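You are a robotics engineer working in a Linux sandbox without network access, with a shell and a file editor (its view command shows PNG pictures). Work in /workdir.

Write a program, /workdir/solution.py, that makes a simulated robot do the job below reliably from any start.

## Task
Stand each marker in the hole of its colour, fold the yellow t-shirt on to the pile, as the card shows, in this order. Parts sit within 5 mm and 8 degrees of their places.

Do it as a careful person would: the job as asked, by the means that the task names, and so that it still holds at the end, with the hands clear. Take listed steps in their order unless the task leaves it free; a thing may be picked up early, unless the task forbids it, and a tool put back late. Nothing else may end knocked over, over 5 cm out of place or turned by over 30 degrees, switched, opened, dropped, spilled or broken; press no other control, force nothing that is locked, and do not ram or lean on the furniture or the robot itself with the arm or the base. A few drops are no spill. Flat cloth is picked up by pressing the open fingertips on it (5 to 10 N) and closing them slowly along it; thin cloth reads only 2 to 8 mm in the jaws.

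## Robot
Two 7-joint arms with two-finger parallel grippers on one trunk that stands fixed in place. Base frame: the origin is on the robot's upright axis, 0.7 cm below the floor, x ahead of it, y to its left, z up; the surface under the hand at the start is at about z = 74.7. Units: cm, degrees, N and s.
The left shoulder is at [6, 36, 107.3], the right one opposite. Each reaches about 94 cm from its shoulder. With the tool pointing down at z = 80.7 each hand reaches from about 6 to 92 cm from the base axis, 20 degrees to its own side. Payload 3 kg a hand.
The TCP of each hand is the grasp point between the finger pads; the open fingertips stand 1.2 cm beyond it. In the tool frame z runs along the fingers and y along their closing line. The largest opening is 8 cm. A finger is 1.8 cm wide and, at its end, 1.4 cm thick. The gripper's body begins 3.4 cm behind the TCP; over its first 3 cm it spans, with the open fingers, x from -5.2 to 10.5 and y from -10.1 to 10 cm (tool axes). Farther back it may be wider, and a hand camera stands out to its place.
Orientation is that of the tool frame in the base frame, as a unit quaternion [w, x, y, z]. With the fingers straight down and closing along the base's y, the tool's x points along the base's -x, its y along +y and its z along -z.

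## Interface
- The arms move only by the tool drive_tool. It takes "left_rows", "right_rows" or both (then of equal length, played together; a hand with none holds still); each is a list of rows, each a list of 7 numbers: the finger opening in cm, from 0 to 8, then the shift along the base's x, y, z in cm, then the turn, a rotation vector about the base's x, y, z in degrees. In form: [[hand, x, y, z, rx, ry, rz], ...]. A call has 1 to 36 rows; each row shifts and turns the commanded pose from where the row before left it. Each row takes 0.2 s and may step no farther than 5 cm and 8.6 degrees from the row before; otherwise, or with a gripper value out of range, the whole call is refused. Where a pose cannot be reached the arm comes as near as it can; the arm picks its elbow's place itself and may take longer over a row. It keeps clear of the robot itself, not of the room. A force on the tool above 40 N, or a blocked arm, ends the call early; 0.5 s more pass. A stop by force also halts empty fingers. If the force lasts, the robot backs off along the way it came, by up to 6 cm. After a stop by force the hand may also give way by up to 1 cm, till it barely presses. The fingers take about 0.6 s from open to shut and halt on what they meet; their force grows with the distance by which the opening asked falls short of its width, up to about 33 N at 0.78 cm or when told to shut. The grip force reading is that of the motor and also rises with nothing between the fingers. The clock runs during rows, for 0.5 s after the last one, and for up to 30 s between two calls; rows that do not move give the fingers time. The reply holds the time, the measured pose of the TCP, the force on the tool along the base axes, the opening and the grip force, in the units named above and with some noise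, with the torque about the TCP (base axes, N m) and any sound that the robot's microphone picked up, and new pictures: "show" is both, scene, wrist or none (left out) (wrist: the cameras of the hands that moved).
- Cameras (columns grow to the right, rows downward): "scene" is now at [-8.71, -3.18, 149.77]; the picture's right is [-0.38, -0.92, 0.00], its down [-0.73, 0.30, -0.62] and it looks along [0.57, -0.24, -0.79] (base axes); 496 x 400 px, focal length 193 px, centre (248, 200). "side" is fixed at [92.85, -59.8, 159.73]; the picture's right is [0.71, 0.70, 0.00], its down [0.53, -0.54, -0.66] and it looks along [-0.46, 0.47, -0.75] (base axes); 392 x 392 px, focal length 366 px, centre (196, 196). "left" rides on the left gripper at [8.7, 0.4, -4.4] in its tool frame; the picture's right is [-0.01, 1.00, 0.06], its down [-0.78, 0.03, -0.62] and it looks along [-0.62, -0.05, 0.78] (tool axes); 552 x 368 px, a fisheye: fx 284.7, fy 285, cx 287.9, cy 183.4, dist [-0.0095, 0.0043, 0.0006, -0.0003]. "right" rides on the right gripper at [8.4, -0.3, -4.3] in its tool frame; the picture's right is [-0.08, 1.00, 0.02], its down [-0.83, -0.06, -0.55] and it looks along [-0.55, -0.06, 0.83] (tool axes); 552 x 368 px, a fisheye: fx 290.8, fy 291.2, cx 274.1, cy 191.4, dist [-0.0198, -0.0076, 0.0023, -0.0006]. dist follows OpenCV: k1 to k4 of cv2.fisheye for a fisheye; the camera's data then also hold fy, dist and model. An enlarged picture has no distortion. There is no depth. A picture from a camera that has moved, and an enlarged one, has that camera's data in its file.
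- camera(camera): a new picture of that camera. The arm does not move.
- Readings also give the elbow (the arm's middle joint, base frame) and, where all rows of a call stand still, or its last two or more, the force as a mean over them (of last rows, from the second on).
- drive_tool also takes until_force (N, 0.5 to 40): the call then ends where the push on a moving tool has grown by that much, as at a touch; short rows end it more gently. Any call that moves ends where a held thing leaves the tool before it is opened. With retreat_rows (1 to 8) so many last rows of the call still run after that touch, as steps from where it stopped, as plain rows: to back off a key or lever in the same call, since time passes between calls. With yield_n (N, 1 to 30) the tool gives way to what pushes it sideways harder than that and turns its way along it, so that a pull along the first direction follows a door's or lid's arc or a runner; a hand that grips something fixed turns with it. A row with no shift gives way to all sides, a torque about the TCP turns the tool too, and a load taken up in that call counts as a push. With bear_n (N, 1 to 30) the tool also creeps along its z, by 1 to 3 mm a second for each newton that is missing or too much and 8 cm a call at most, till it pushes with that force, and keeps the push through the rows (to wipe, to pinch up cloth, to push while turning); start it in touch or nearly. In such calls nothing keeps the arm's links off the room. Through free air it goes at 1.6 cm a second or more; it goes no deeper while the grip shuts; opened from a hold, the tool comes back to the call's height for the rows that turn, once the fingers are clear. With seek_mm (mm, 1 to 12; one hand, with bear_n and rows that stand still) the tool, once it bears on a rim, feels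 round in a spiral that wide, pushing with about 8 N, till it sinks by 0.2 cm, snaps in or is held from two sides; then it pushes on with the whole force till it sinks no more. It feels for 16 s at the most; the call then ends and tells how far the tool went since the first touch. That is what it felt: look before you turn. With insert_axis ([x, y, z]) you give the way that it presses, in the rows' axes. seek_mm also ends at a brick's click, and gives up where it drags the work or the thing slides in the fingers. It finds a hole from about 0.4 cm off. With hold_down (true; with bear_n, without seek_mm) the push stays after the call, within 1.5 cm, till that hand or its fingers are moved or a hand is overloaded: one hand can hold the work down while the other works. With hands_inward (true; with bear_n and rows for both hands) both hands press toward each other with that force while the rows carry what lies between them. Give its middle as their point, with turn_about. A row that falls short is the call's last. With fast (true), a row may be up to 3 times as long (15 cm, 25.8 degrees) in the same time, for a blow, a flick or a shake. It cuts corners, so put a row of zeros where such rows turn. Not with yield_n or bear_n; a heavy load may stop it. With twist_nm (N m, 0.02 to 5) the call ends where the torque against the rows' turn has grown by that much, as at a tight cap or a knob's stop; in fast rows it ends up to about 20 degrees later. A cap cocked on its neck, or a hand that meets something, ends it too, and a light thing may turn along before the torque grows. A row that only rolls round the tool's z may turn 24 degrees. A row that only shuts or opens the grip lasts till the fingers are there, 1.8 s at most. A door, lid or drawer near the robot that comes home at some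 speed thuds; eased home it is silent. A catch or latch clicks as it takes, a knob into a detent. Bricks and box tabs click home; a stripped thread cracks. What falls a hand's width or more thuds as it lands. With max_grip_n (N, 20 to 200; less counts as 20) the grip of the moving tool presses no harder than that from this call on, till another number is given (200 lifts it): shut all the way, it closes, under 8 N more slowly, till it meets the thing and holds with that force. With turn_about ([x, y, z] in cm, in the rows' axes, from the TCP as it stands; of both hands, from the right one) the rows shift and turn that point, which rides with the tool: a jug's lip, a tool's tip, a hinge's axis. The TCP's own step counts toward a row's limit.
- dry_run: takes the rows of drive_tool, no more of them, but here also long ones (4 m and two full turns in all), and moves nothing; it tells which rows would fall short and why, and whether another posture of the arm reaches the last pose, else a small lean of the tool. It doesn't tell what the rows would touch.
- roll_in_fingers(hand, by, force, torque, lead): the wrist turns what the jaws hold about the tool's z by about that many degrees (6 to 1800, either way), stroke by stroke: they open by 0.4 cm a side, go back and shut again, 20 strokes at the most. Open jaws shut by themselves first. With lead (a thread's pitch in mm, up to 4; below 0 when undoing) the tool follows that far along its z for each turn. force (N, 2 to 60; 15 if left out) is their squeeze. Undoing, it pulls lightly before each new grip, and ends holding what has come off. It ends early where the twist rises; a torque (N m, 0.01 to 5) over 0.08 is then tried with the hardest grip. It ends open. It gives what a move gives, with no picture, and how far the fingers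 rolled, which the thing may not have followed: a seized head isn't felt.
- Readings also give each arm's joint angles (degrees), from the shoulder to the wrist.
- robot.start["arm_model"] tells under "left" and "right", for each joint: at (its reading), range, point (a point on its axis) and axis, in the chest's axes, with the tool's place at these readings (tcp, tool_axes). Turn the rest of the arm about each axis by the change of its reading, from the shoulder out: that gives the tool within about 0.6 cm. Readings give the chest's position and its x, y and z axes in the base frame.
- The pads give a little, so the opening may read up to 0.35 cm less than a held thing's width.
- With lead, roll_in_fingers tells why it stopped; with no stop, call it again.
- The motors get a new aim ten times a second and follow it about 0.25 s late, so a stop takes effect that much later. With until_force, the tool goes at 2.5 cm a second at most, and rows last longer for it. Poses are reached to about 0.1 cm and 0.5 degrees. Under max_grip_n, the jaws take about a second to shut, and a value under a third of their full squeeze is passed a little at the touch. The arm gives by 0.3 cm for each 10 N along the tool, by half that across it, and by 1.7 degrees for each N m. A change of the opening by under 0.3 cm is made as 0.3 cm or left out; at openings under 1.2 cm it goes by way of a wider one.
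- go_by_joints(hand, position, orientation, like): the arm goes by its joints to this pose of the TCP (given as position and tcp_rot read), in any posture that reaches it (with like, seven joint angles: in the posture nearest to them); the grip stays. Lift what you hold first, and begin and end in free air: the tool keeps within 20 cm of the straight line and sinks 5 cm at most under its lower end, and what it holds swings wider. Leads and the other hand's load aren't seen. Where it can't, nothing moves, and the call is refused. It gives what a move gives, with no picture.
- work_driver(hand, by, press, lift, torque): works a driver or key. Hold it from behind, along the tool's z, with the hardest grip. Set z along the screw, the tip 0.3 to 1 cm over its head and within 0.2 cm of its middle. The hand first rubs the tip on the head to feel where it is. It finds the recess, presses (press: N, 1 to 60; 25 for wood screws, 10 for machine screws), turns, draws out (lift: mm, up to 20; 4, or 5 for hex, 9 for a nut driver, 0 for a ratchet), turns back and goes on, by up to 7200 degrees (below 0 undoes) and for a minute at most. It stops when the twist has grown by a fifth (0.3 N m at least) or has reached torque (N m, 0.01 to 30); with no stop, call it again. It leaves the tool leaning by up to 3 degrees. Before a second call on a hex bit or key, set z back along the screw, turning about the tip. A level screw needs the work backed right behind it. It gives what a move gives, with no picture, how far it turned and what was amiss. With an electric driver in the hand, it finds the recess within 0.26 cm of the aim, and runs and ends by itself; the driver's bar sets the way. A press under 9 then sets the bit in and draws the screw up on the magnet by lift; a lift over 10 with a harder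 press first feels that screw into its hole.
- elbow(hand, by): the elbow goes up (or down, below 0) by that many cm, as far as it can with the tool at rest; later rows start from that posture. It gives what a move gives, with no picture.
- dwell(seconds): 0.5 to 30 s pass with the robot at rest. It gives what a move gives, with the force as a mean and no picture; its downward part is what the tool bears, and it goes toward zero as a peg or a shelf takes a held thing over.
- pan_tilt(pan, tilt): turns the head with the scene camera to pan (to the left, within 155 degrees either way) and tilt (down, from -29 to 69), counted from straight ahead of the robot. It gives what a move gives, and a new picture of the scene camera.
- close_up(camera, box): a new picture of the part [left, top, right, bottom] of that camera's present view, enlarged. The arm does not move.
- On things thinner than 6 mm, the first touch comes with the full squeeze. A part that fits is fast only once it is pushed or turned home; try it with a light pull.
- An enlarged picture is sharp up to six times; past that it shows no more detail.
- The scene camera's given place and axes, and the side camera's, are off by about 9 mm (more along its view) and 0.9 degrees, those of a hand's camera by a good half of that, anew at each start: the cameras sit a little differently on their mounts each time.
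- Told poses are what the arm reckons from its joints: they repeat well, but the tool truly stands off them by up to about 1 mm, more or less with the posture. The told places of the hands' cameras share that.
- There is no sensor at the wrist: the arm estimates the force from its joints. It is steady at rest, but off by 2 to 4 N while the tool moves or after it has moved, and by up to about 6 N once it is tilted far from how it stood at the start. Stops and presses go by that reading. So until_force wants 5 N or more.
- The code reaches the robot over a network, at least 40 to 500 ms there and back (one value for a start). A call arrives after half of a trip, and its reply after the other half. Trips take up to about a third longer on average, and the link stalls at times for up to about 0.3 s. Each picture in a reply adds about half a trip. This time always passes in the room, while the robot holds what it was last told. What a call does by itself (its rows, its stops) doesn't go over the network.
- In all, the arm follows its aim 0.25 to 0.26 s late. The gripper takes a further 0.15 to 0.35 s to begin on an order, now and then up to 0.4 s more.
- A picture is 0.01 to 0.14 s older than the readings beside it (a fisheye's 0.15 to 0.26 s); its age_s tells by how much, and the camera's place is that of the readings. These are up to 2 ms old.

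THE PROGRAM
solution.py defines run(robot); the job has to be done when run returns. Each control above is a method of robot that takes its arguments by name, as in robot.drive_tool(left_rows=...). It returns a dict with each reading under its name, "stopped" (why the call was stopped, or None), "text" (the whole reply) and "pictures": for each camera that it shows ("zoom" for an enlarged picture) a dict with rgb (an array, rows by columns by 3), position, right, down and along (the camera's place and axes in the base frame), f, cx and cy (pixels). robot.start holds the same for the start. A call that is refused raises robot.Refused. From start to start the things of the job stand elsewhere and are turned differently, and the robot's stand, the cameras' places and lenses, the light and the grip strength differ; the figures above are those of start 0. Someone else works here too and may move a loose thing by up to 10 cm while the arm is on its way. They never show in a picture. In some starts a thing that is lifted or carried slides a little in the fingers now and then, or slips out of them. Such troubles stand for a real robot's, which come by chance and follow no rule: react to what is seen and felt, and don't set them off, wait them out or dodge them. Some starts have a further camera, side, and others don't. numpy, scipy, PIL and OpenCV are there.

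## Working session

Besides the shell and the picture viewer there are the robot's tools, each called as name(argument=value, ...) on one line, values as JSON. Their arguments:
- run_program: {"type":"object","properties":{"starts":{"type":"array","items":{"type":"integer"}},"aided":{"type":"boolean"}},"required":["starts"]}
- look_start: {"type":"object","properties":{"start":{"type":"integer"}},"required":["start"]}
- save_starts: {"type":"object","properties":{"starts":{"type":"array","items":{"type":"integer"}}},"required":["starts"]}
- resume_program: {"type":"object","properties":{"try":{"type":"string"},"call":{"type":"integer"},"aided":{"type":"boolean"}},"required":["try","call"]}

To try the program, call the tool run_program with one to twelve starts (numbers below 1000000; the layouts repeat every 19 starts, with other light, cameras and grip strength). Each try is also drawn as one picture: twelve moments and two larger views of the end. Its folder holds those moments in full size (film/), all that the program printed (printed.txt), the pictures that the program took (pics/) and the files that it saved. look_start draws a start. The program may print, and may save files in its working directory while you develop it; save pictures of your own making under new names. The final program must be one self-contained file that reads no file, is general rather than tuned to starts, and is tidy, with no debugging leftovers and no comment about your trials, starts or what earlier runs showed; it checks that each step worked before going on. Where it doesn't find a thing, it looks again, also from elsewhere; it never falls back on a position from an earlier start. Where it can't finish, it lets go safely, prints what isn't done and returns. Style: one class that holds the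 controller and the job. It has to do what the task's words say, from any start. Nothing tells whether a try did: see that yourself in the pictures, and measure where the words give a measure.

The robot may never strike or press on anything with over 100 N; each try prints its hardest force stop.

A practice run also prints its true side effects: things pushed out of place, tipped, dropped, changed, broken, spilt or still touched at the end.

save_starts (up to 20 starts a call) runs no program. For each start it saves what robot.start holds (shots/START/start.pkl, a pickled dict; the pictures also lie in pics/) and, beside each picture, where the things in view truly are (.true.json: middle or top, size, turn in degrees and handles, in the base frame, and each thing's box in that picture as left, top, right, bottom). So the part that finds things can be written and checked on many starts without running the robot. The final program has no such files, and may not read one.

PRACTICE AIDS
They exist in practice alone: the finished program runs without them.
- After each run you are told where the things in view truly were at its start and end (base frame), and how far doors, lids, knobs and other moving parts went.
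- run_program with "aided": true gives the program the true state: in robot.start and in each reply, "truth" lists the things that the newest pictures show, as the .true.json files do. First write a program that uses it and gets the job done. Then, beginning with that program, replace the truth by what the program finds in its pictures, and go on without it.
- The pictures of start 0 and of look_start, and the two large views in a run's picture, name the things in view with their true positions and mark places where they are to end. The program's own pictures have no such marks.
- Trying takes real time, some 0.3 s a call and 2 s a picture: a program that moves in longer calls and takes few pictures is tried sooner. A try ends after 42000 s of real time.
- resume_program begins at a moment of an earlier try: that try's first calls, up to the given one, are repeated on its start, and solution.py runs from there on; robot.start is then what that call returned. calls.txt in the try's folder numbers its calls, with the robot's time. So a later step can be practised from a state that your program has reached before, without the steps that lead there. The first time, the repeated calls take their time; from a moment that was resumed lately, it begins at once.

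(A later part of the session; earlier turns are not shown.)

View /workdir/tmp/a.png

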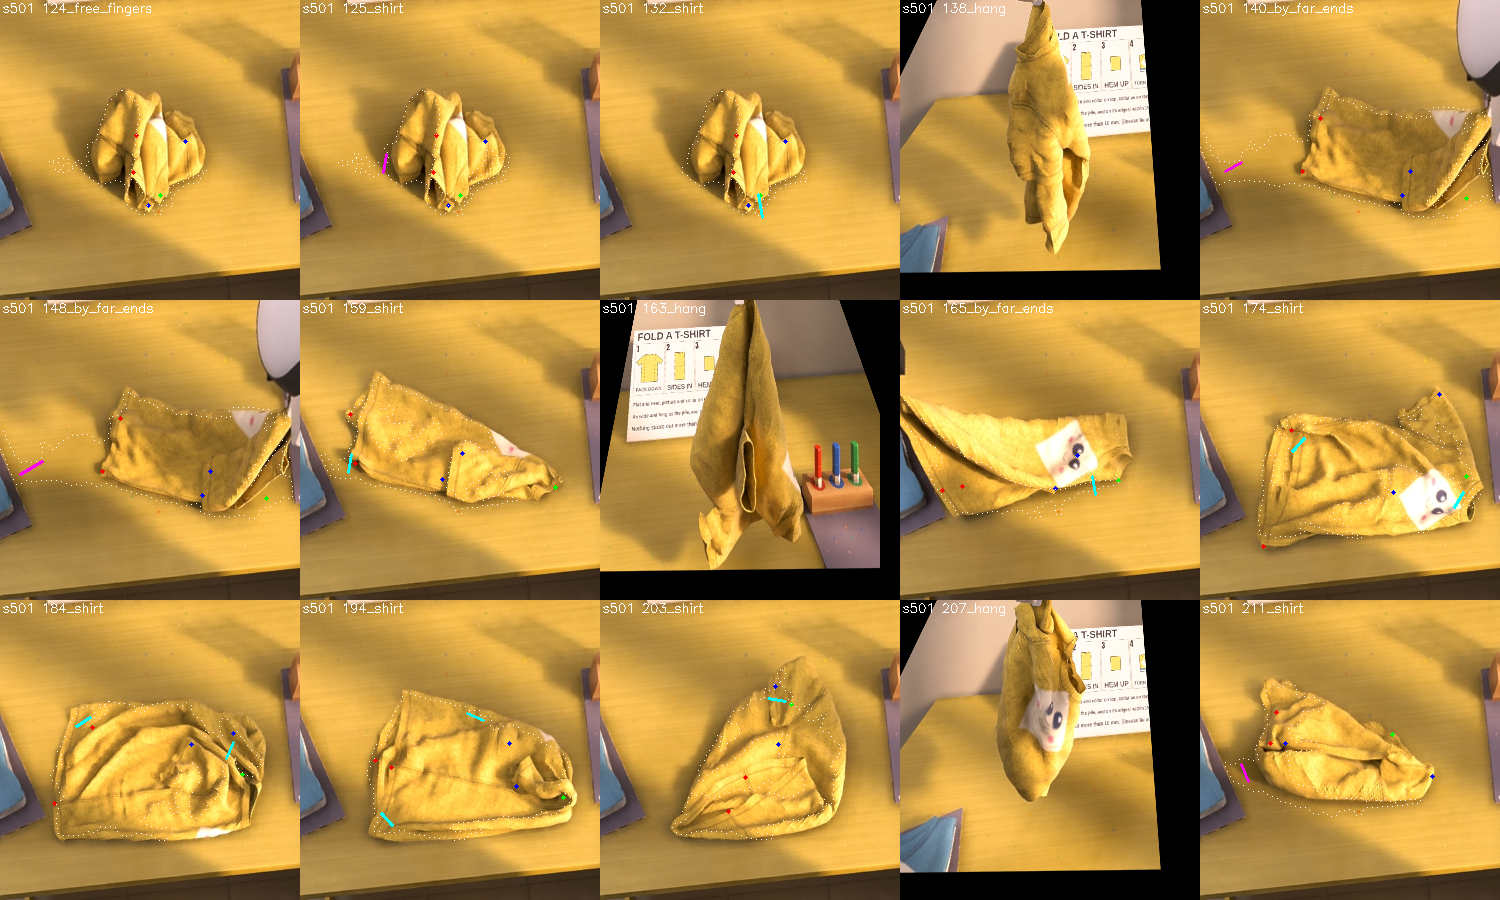

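```bash
cd /workdir && cat sl.sh; grep -n "^pile" runs/047_start500/log.txt | cut -c1-330; awk '/DRAW/{p=1} p' runs/047_start500/log.txt | head -110 | cut -c1-330
```

```text
#!/bin/bash
grep -E "^DRAW|^SLID|^   stroke|slide_board<slide_board.*gap0|40 N|Error" $1/log.txt | grep -v TEXT | sed -E "s/np.float64//g; s/array//g; s/([0-9]\.[0-9])[0-9]+/\1/g; s/\{'name.*//; s/t=.*slide_pile//; s/q\[.*\] //; s/stopped in row.*force on the tool//; s/  +/ /g" | cut -c1-130
128:pile namespace(middle=array([65.52, 50.23]), angle=18.434946060180664, length=21.933561325073242, width=18.40445899963379, rims={0: np.float64(12.86678066253662), 90: np.float64(11.002229499816893), -90: np.float64(10.402229499816894)}, bare_corner=array([11.37,  9.6 ])) middle [57.4 10.6]
131:pile namespace(middle=array([65.51, 50.24]), angle=18.434764862060547, length=21.933549880981445, width=18.442415237426758, rims={0: np.float64(12.866774940490721), 90: np.float64(11.021207618713378), -90: np.float64(10.421207618713378)}, bare_corner=array([11.37,  9.62])) middle [57.4 10.6]
300:pile namespace(middle=array([65.52, 50.24]), angle=18.434980392456055, length=21.89561653137207, width=18.404455184936523, rims={0: np.float64(12.847808265686034), 90: np.float64(11.00222759246826), -90: np.float64(10.402227592468261)}, bare_corner=array([11.35,  9.6 ])) middle [57.4 10.6]
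428:pile namespace(middle=array([72.38, 36.21]), angle=28.300796508789062, length=21.635211944580078, width=18.400489807128906, rims={0: np.float64(12.817605972290039), 90: np.float64(10.800244903564453), -90: np.float64(10.600244903564452)}, bare_corner=array([11.32,  9.4 ])) middle [52.2  5. ]
598:pile namespace(middle=array([72.3 , 36.14]), angle=28.442956924438477, length=21.784465789794922, width=18.42555809020996, rims={0: np.float64(12.99223289489746), 90: np.float64(10.91277904510498), -90: np.float64(10.612779045104979)}, bare_corner=array([11.49,  9.51])) middle [51.8  5. ]
DRAW (array([53.18, 30.32]), 18.434980392456055) [65.52 50.24] 18.434980392456055 {'name': 'shirt board', 'centre': [65.4, 50.4, 74.6], 'size': [21.8, 26.1, 0.6], 'yaw': -74.0, 'tilt': 0, 'foot_top_z': [74.3, 75.0]}
   stroke (array([65.52, 50.24]), array([-18.,  -0.]), 18.434980392456055) 8.5 [  80.08   55.09   77.03 -161.57   -4.      0.      8.  ]
   stroke (array([65.52, 50.24]), array([  0., -15.]), 18.434980392456055) 0.0 [ 61.25  63.05  77.27 108.43  36.     0.     8.  ]
   stroke (array([48.44, 44.55]), array([  0., -15.]), 18.434980392456055) 0.5 [ 44.17  57.36  77.21 -71.57 -20.     0.     8.  ]
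   stroke (array([70.26, 36.01]), array([-18.,  -0.]), 18.434980392456055) 13.3 [  84.82   40.86   77.03 -161.57   -4.      0.      8.  ]
#249 t=731.3 real=4354 drive_tool travel<come_to<slide_board l[61.11, 62.95, 77.33] F[0.4, 1.2, 1.2] gap7.75 q[-50, 45, 18, 102, 29, 49, 50] 
#250 t=740.2 real=4377 drive_tool slide_board<slide_board<slide_pile l[66.09, 47.76, 76.16] F[0.8, 0.3, -0.8] gap8.0 q[-40, 45, 23, 109, 34, 36, 57] 
#251 t=742.1 real=4380 drive_tool slide_board<slide_board<slide_pile l[65.63, 49.17, 83.16] F[0.3, 1.3, -0.8] gap8.0 q[-42, 36, 24, 112, 34, 42, 60] 
#252 t=746.9 real=4383 drive_tool travel<from_above<follow l[75.74, 35.9, 106.72] F[0.7, -0.6, 0.6] gap8.0 q[-19, 41, 31, 62, -18, 92, 8] 
#253 t=746.9 real=4384 camera hand_picture<hand_picture<from_above 
DRAW (array([53.18, 30.32]), 18.434980392456055) [72.22 36.16] 28.434980392456055 {'name': 'shirt board', 'centre': [72.3, 36.3, 74.6], 'size': [21.8, 26.1, 0.6], 'yaw': -63.0, 'tilt': 0, 'foot_top_z': [74.3, 75.0]}
   stroke (array([72.22, 36.16]), array([-19.91,  -0.  ]), 18.434980392456055) 15.5 [  85.72   43.47   77.03 -151.57   -4.      0.      8.  ]
#254 t=752.7 real=4387 drive_tool travel<come_to<slide_board l[85.07, 42.96, 91.97] F[0.7, -0.5, -0.6] gap8.0 q[-16, 74, 41, 27, -37, 88, -144] 
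   TEXT left hand out of reach, approached as far as the arm can: row 21 (row 21: the arm is stretched; short by 0.9 cm and 7.0 degrees) | left joints allow a turn about the tool's z of: [60.0, -270.0]
#255 t=754.0 real=4388 drive_tool travel<come_to<slide_board l[85.04, 43.15, 88.8] F[2.9, -0.5, 1.0] gap8.0 q[-14, 76, 34, 27, -31, 85, -148] 
   TEXT left hand out of reach, approached as far as the arm can: row 2 (row 2: the arm is stretched; short by 3.1 cm and 3.0 degrees) | left joints allow a turn about the tool's z of: [60.0, -270.0]
#256 t=755.0 real=4389 drive_tool travel<come_to<slide_board l[85.07, 43.28, 85.61] F[2.1, -0.3, 1.1] gap8.0 q[-14, 79, 34, 25, -32, 84, -150] 
   TEXT left hand out of reach, approached as far as the arm can: row 1 (row 1: the arm is stretched; short by 1.1 cm and 0.0 degrees) | left joints allow a turn about the tool's z of: [50.0, -280.0]
#257 t=756.1 real=4390 drive_tool travel<come_to<slide_board l[85.08, 43.32, 84.19] F[2.9, -0.1, 0.5] gap8.0 q[-13, 79, 29, 26, -27, 81, -151] 
   TEXT left hand out of reach, approached as far as the arm can: row 1 (row 1: the arm is stretched; short by 2.1 cm and 1.0 degrees) | left joints allow a turn about the tool's z of: [50.0, -280.0]
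#258 t=757.0 real=4390 drive_tool travel<come_to<slide_board l[85.06, 43.29, 82.99] F[2.0, -1.9, -0.5] gap8.0 q[-12, 81, 28, 24, -27, 81, -152] 
   TEXT left hand out of reach, approached as far as the arm can: row 1 (row 1: the arm is stretched; short by 2.0 cm and 1.0 degrees) | left joints allow a turn about the tool's z of: [50.0, -280.0]
#259 t=763.3 real=4394 drive_tool travel<from_above<follow l[58.88, 29.89, 106.75] F[0.3, -2.0, 0.7] gap8.0 q[8, 15, -3, 97, 3, 95, 5] 
#260 t=763.3 real=4395 camera hand_picture<hand_picture<from_above 
#261 t=766.6 real=4397 drive_tool travel<from_above<follow l[76.64, 35.84, 106.75] F[2.0, -2.7, 0.3] gap8.0 q[3, 38, -5, 62, 3, 89, -1] 
#262 t=766.6 real=4398 camera hand_picture<hand_picture<from_above 
DRAW (array([53.18, 30.32]), 18.434980392456055) [72.33 36.18] 28.434980392456055 {'name': 'shirt board', 'centre': [72.3, 36.3, 74.6], 'size': [21.8, 26.1, 0.6], 'yaw': -63.0, 'tilt': 0, 'foot_top_z': [74.3, 75.0]}
   stroke (array([72.33, 36.18]), array([-20.02,  -0.  ]), 18.434980392456055) 15.7 [  85.83   43.49   77.03 -151.57   -4.      0.      8.  ]
#263 t=771.9 real=4400 drive_tool travel<come_to<slide_board l[85.09, 43.16, 92.14] F[1.4, -0.8, 0.3] gap8.0 q[-9, 72, 13, 26, -11, 86, -148] 
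   TEXT left hand out of reach, approached as far as the arm can: row 21 (row 21: the arm is stretched; short by 1.1 cm and 8.0 degrees) | left joints allow a turn about the tool's z of: [60.0, -270.0]
#264 t=772.7 real=4401 drive_tool travel<come_to<slide_board l[85.14, 43.29, 90.01] F[0.8, -0.1, 0.6] gap8.0 q[-9, 74, 13, 25, -11, 85, -150] 
   TEXT left hand out of reach, approached as far as the arm can: row 1 (row 1: the arm is stretched; short by 1.1 cm and 1.0 degrees) | left joints allow a turn about the tool's z of: [60.0, -270.0]
#265 t=773.9 real=4402 drive_tool travel<come_to<slide_board l[85.21, 43.34, 86.76] F[2.7, -0.9, -0.2] gap8.0 q[-9, 76, 13, 25, -11, 82, -152] 
   TEXT left hand out of reach, approached as far as the arm can: row 2 (row 2: the arm is stretched; short by 3.3 cm and 2.0 degrees) | left joints allow a turn about the tool's z of: [60.0, -270.0]
#266 t=774.9 real=4402 drive_tool travel<come_to<slide_board l[85.18, 43.35, 85.48] F[0.9, -0.6, 0.8] gap8.0 q[-9, 78, 13, 23, -11, 82, -153] 
   TEXT left hand out of reach, approached as far as the arm can: row 1 (row 1: the arm is stretched; short by 2.5 cm and 1.0 degrees) | left joints allow a turn about the tool's z of: [50.0, -280.0]
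#267 t=775.8 real=4403 drive_tool travel<come_to<slide_board l[85.19, 43.35, 84.27] F[1.7, -1.5, 0.8] gap8.0 q[-9, 78, 13, 25, -11, 81, -153] 
   TEXT left hand out of reach, approached as far as the arm can: row 1 (row 1: the arm is stretched; short by 2.2 cm and 1.0 degrees) | left joints allow a turn about the tool's z of: [50.0, -280.0]
#268 t=781.9 real=4406 drive_tool travel<from_above<follow l[59.02, 29.94, 106.7] F[0.8, -1.7, 1.3] gap8.0 q[15, 15, -11, 97, 4, 95, 3] 
#269 t=781.9 real=4407 camera hand_picture<hand_picture<from_above 
#270 t=785.3 real=4409 drive_tool travel<from_above<follow l[76.82, 36.05, 106.74] F[2.4, -1.6, 1.0] gap8.0 q[7, 39, -12, 61, 7, 90, -3] 
#271 t=785.3 real=4410 camera hand_picture<hand_picture<from_above 
DRAW (array([53.18, 30.32]), 18.434980392456055) [72.2  36.22] 28.434980392456055 {'name': 'shirt board', 'centre': [72.3, 36.3, 74.6], 'size': [21.8, 26.1, 0.6], 'yaw': -63.0, 'tilt': 0, 'foot_top_z': [74.3, 75.0]}
   stroke (array([72.2 , 36.22]), array([-19.91,  -0.  ]), 18.434980392456055) 15.4 [  85.7    43.53   77.03 -151.57   -4.      0.      8.  ]
#272 t=790.6 real=4413 drive_tool travel<come_to<slide_board l[85.08, 43.25, 92.01] F[-0.5, -2.0, 1.2] gap8.0 q[-8, 71, 9, 26, -7, 86, -148] 
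   TEXT left hand out of reach, approached as far as the arm can: row 21 (row 21: the arm is stretched; short by 1.0 cm and 8.0 degrees) | left joints allow a turn about the tool's z of: [60.0, -270.0]
#273 t=791.6 real=4414 drive_tool travel<come_to<slide_board l[85.16, 43.3, 90.0] F[2.5, -1.9, -0.2] gap8.0 q[-8, 76, 9, 20, -7, 87, -151] 
   TEXT left hand out of reach, approached as far as the arm can: row 1 (row 1: the arm is stretched; short by 1.1 cm and 1.0 degrees) | left joints allow a turn about the tool's z of: [60.0, -270.0]
#274 t=792.6 real=4415 drive_tool travel<come_to<slide_board l[85.23, 43.44, 85.61] F[2.3, 0.9, -0.2] gap8.0 q[-8, 78, 8, 23, -6, 82, -153] 
   TEXT left hand out of reach, approached as far as the arm can: row 2 (row 2: the arm is stretched; short by 2.2 cm and 1.0 degrees) | left joints allow a turn about the tool's z of: [50.0, -280.0]
#275 t=793.5 real=4415 drive_tool travel<come_to<slide_board l[85.23, 43.38, 83.76] F[0.4, -0.6, 2.3] gap8.0 q[-7, 76, 3, 30, -2, 78, -155] 
   TEXT left hand out of reach, approached as far as the arm can: row 1 (row 1: the arm is stretched; short by 1.1 cm and 1.0 degrees) | left joints allow a turn about the tool's z of: [50.0, -280.0]
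#276 t=794.4 real=4416 drive_tool travel<come_to<slide_board l[85.16, 43.38, 82.73] F[1.8, -1.1, 1.1] gap8.0 q[-7, 78, 3, 27, -2, 78, -155] 
   TEXT left hand out of reach, approached as far as the arm can: row 1 (row 1: the arm is stretched; short by 2.0 cm and 1.0 degrees) | left joints allow a turn about the tool's z of: [50.0, -280.0]
#277 t=800.5 real=4419 drive_tool travel<from_above<follow l[58.95, 30.0, 106.68] F[0.1, -2.7, 0.7] gap8.0 q[23, 16, -20, 97, 6, 95, 1] 
#278 t=800.5 real=4420 camera hand_picture<hand_picture<from_above 
#279 t=803.9 real=4422 drive_tool travel<from_above<follow l[76.78, 35.97, 106.7] F[2.1, -1.2, 0.6] gap8.0 q[13, 40, -22, 61, 14, 90, -6] 
#280 t=803.9 real=4423 camera hand_picture<hand_picture<from_above 
DRAW (array([53.18, 30.32]), 18.434980392456055) [72.31 36.24] 28.434980392456055 {'name': 'shirt board', 'centre': [72.3, 36.3, 74.6], 'size': [21.8, 26.1, 0.6], 'yaw': -63.0, 'tilt': 0, 'foot_top_z': [74.3, 75.0]}
   stroke (array([72.31, 36.24]), array([-20.01,  -0.  ]), 18.434980392456055) 15.7 [  85.8    43.55   77.03 -151.57   -4.      0.      8.  ]
#281 t=809.1 real=4426 drive_tool travel<come_to<slide_board l[85.1, 43.35, 91.97] F[1.6, 0.6, 0.4] gap8.0 q[-7, 73, 4, 23, -2, 87, -150] 
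   TEXT left hand out of reach, approached as far as the arm can: row 21 (row 21: the arm is stretched; short by 1.1 cm and 8.0 degrees) | left joints allow a turn about the tool's z of: [60.0, -270.0]
#282 t=810.1 real=4427 drive_tool travel<come_to<slide_board l[85.29, 43.44, 88.91] F[2.2, 0.1, 0.1] gap8.0 q[-7, 74, 3, 26, -2, 83, -153] 
   TEXT left hand out of reach, approached as far as the arm can: row 2 (row 2: the arm is stretched; short by 3.1 cm and 4.0 degrees) | left joints allow a turn about the tool's z of: [60.0, -270.0]
#283 t=811.1 real=4427 drive_tool travel<come_to<slide_board l[85.22, 43.43, 85.66] F[0.0, -1.2, -0.2] gap8.0 q[-6, 73, 2, 32, 0, 78, -155] 
   TEXT left hand out of reach, approached as far as the arm can: row 1 (row 1: the arm is stretched; short by 1.1 cm and 1.0 degrees) | left joints allow a turn about the tool's z of: [50.0, -280.0]
#284 t=812.0 real=4428 drive_tool travel<come_to<slide_board l[85.28, 43.42, 84.35] F[0.9, 0.8, -0.9] gap8.0 q[-6, 77, 2, 26, -1, 80, -155] 
   TEXT left hand out of reach, approached as far as the arm can: row 1 (row 1: the arm is stretched; short by 2.2 cm and 1.0 degrees) | left joints allow a turn about the tool's z of: [50.0, -280.0]
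#285 t=812.9 real=4429 drive_tool travel<come_to<slide_board l[85.19, 43.4, 83.31] F[0.6, -1.5, 0.6] gap8.0 q[-6, 78, 2, 27, -1, 79, -156] 
   TEXT left hand out of reach, approached as far as the arm can: row 1 (row 1: the arm is stretched; short by 2.2 cm and 1.0 degrees) | left joints allow a turn about the tool's z of: [50.0, -280.0]
#286 t=819.0 real=4432 drive_tool travel<from_above<follow l[59.01, 30.0, 106.74] F[0.7, -1.3, -0.5] gap8.0 q[19, 16, -16, 97, 5, 96, 2] 
#287 t=819.0 real=4433 camera hand_picture<hand_picture<from_above 
#288 t=822.4 real=4435 drive_tool travel<from_above<follow l[76.8, 36.13, 106.74] F[1.0, -0.8, 0.2] gap8.0 q[11, 40, -18, 61, 11, 90, -5] 
#289 t=822.4 real=4436 camera hand_picture<hand_picture<from_above 
DRAW (array([53.18, 30.32]), 18.434980392456055) [72.28 36.09] 28.434980392456055 {'name': 'shirt board', 'centre': [72.3, 36.3, 74.6], 'size': [21.8, 26.1, 0.6], 'yaw': -63.0, 'tilt': 0, 'foot_top_z': [74.3, 75.0]}
   stroke (array([72.28, 36.09]), array([-19.94,  -0.  ]), 18.434980392456055) 15.6 [  85.77   43.4    77.03 -151.57   -4.      0.      8.  ]
#290 t=827.6 real=4440 drive_tool travel<come_to<slide_board l[85.17, 43.1, 92.09] F[1.6, -1.0, -0.8] gap8.0 q[-7, 71, 6, 26, -4, 86, -149] 
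   TEXT left hand out of reach, approached as far as the arm can: row 21 (row 21: the arm is stretched; short by 1.1 cm and 8.0 degrees) | left joints allow a turn about the tool's z of: [60.0, -270.0]
#291 t=828.6 real=4441 drive_tool travel<come_to<slide_board l[85.18, 43.18, 89.92] F[1.8, -1.2, 0.3] gap8.0 q[-7, 73, 6, 25, -4, 85, -151] 
   TEXT left hand out of reach, approached as far as the arm can: row 1 (row 1: the arm is stretched; short by 1.1 cm and 1.0 degrees) | left joints allow a turn about the tool's z of: [60.0, -270.0]
#292 t=829.6 real=4441 drive_tool travel<come_to<slide_board l[85.3, 43.3, 85.71] F[2.9, -1.1, -0.1] gap8.0 q[-7, 77, 6, 24, -5, 82, -154] 
   TEXT left hand out of reach, approached as far as the arm can: row 2 (row 2: the arm is stretched; short by 2.2 cm and 1.0 degrees) | left joints allow a turn about the tool's z of: [50.0, -280.0]
#293 t=830.5 real=4442 drive_tool travel<come_to<slide_board l[85.14, 43.24, 83.66] F[1.8, -1.2, 0.3] gap8.0 q[-7, 77, 6, 28, -4, 79, -155] 
   TEXT left hand out of reach, approached as far as the arm can: row 1 (row 1: the arm is stretched; short by 1.1 cm and 0.0 degrees) | left joints allow a turn about the tool's z of: [50.0, -280.0]
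#294 t=831.5 real=4443 drive_tool travel<come_to<slide_board l[85.04, 43.27, 82.6] F[2.0, -0.7, 1.0] gap8.0 q[-7, 78, 6, 27, -4, 78, -155] 
   TEXT left hand out of reach, approached as far as the arm can: row 1 (row 1: the arm is stretched; short by 2.0 cm and 1.0 degrees) | left joints allow a turn about the tool's z of: [50.0, -280.0]
#295 t=837.6 real=4446 drive_tool travel<from_above<follow l[59.1, 29.92, 106.81] F[0.4, -2.6, 0.6] gap8.0 q[22, 16, -19, 96, 6, 96, 2] 
#296 t=837.6 real=4447 camera hand_picture<hand_picture<from_above 
#297 t=841.0 real=4450 drive_tool travel<from_above<follow l[76.79, 36.06, 106.79] F[0.2, -1.4, 0.1] gap8.0 q[13, 40, -21, 60, 13, 91, -6] 
#298 t=841.0 real=4450 camera hand_picture<hand_picture<from_above 
DRAW (array([53.18, 30.32]), 18.434980392456055) [72.37 36.14] 28.434980392456055 {'name': 'shirt board', 'centre': [72.3, 36.3, 74.6], 'size': [21.8, 26.1, 0.6], 'yaw': -63.0, 'tilt': 0, 'foot_top_z': [74.3, 75.0]}
   stroke (array([72.37, 36.14]), array([-20.04,  -0.  ]), 18.434980392456055) 15.8 [  85.86   43.45   77.03 -151.57   -4.      0.      8.  ]
#299 t=846.0 real=4454 drive_tool travel<come_to<slide_board l[85.26, 43.11, 92.54] F[2.2, -2.4, 0.8] gap8.0 q[-6, 72, 2, 24, 0, 87, -146] 
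   TEXT left hand out of reach, approached as far as the arm can: row 20 (row 20: the arm is stretched; short by 0.5 cm and 4.0 degrees) | left joints allow a turn about the tool's z of: [60.0, -270.0]
#300 t=847.1 real=4454 drive_tool travel<come_to<slide_board l[85.33, 43.2, 89.13] F[0.9, -1.1, 0.3] gap8.0 q[-6, 73, 2, 26, -1, 83, -151] 
   TEXT left hand out of reach, approached as far as the arm can: row 2 (row 2: the arm is stretched; short by 3.4 cm and 6.0 degrees) | left joints allow a turn about the tool's z of: [60.0, -270.0]
#301 t=848.0 real=4455 drive_tool travel<come_to<slide_board l[85.36, 43.27, 85.81] F[1.8, -2.6, -0.4] gap8.0 q[-6, 75, 2, 28, 0, 80, -154] 
   TEXT left hand out of reach, approached as far as the arm can: row 1 (row 1: the arm is stretched; short by 1.1 cm and 1.0 degrees) | left joints allow a turn about the tool's z of: [60.0, -280.0]
#302 t=848.9 real=4456 drive_tool travel<come_to<slide_board l[85.37, 43.29, 84.7] F[1.6, -0.1, 1.0] gap8.0 q[-6, 77, 2, 25, 0, 80, -154] 
   TEXT left hand out of reach, approached as far as the arm can: row 1 (row 1: the arm is stretched; short by 2.4 cm and 1.0 degrees) | left joints allow a turn about the tool's z of: [50.0, -280.0]
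#303 t=849.7 real=4456 drive_tool travel<come_to<slide_board l[85.32, 43.32, 83.56] F[0.7, -0.7, 1.2] gap8.0 q[-6, 77, 2, 27, 0, 78, -154] 
   TEXT left hand out of reach, approached as far as the arm can: row 1 (row 1: the arm is stretched; short by 2.3 cm and 1.0 degrees) | left joints allow a turn about the tool's z of: [50.0, -280.0]
#304 t=855.9 real=4460 drive_tool travel<from_above<follow l[58.9, 29.77, 106.72] F[1.3, -2.5, 0.8] gap8.0 q[22, 16, -19, 97, 6, 96, 2] 
#305 t=855.9 real=4461 camera hand_picture<hand_picture<from_above 
#306 t=859.3 real=4463 drive_tool travel<from_above<follow l[76.81, 35.83, 106.69] F[2.8, -2.7, 0.0] gap8.0 q[13, 40, -21, 61, 13, 90, -6] 
#307 t=859.3 real=4464 camera hand_picture<hand_picture<from_above 
DRAW (array([53.18, 30.32]), 18.434980392456055) [72.22 36.2 ] 28.434980392456055 {'name': 'shirt board', 'centre': [72.3, 36.3, 74.6], 'size': [21.8, 26.1, 0.6], 'yaw': -63.0, 'tilt': 0, 'foot_top_z': [74.3, 75.0]}
   stroke (array([72.22, 36.2 ]), array([-19.93,  -0.  ]), 18.434980392456055) 15.5 [  85.72   43.51   77.03 -151.57   -4.      0.      8.  ]
#308 t=864.5 real=4467 drive_tool travel<come_to<slide_board l[85.12, 43.02, 92.05] F[2.3, -1.3, -0.3] gap8.0 q[-6, 69, 2, 30, 0, 84, -150] 
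   TEXT left hand out of reach, approached as far as the arm can: row 21 (row 21: the arm is stretched; short by 0.9 cm and 7.0 degrees) | left joints allow a turn about the tool's z of: [60.0, -270.0]
```

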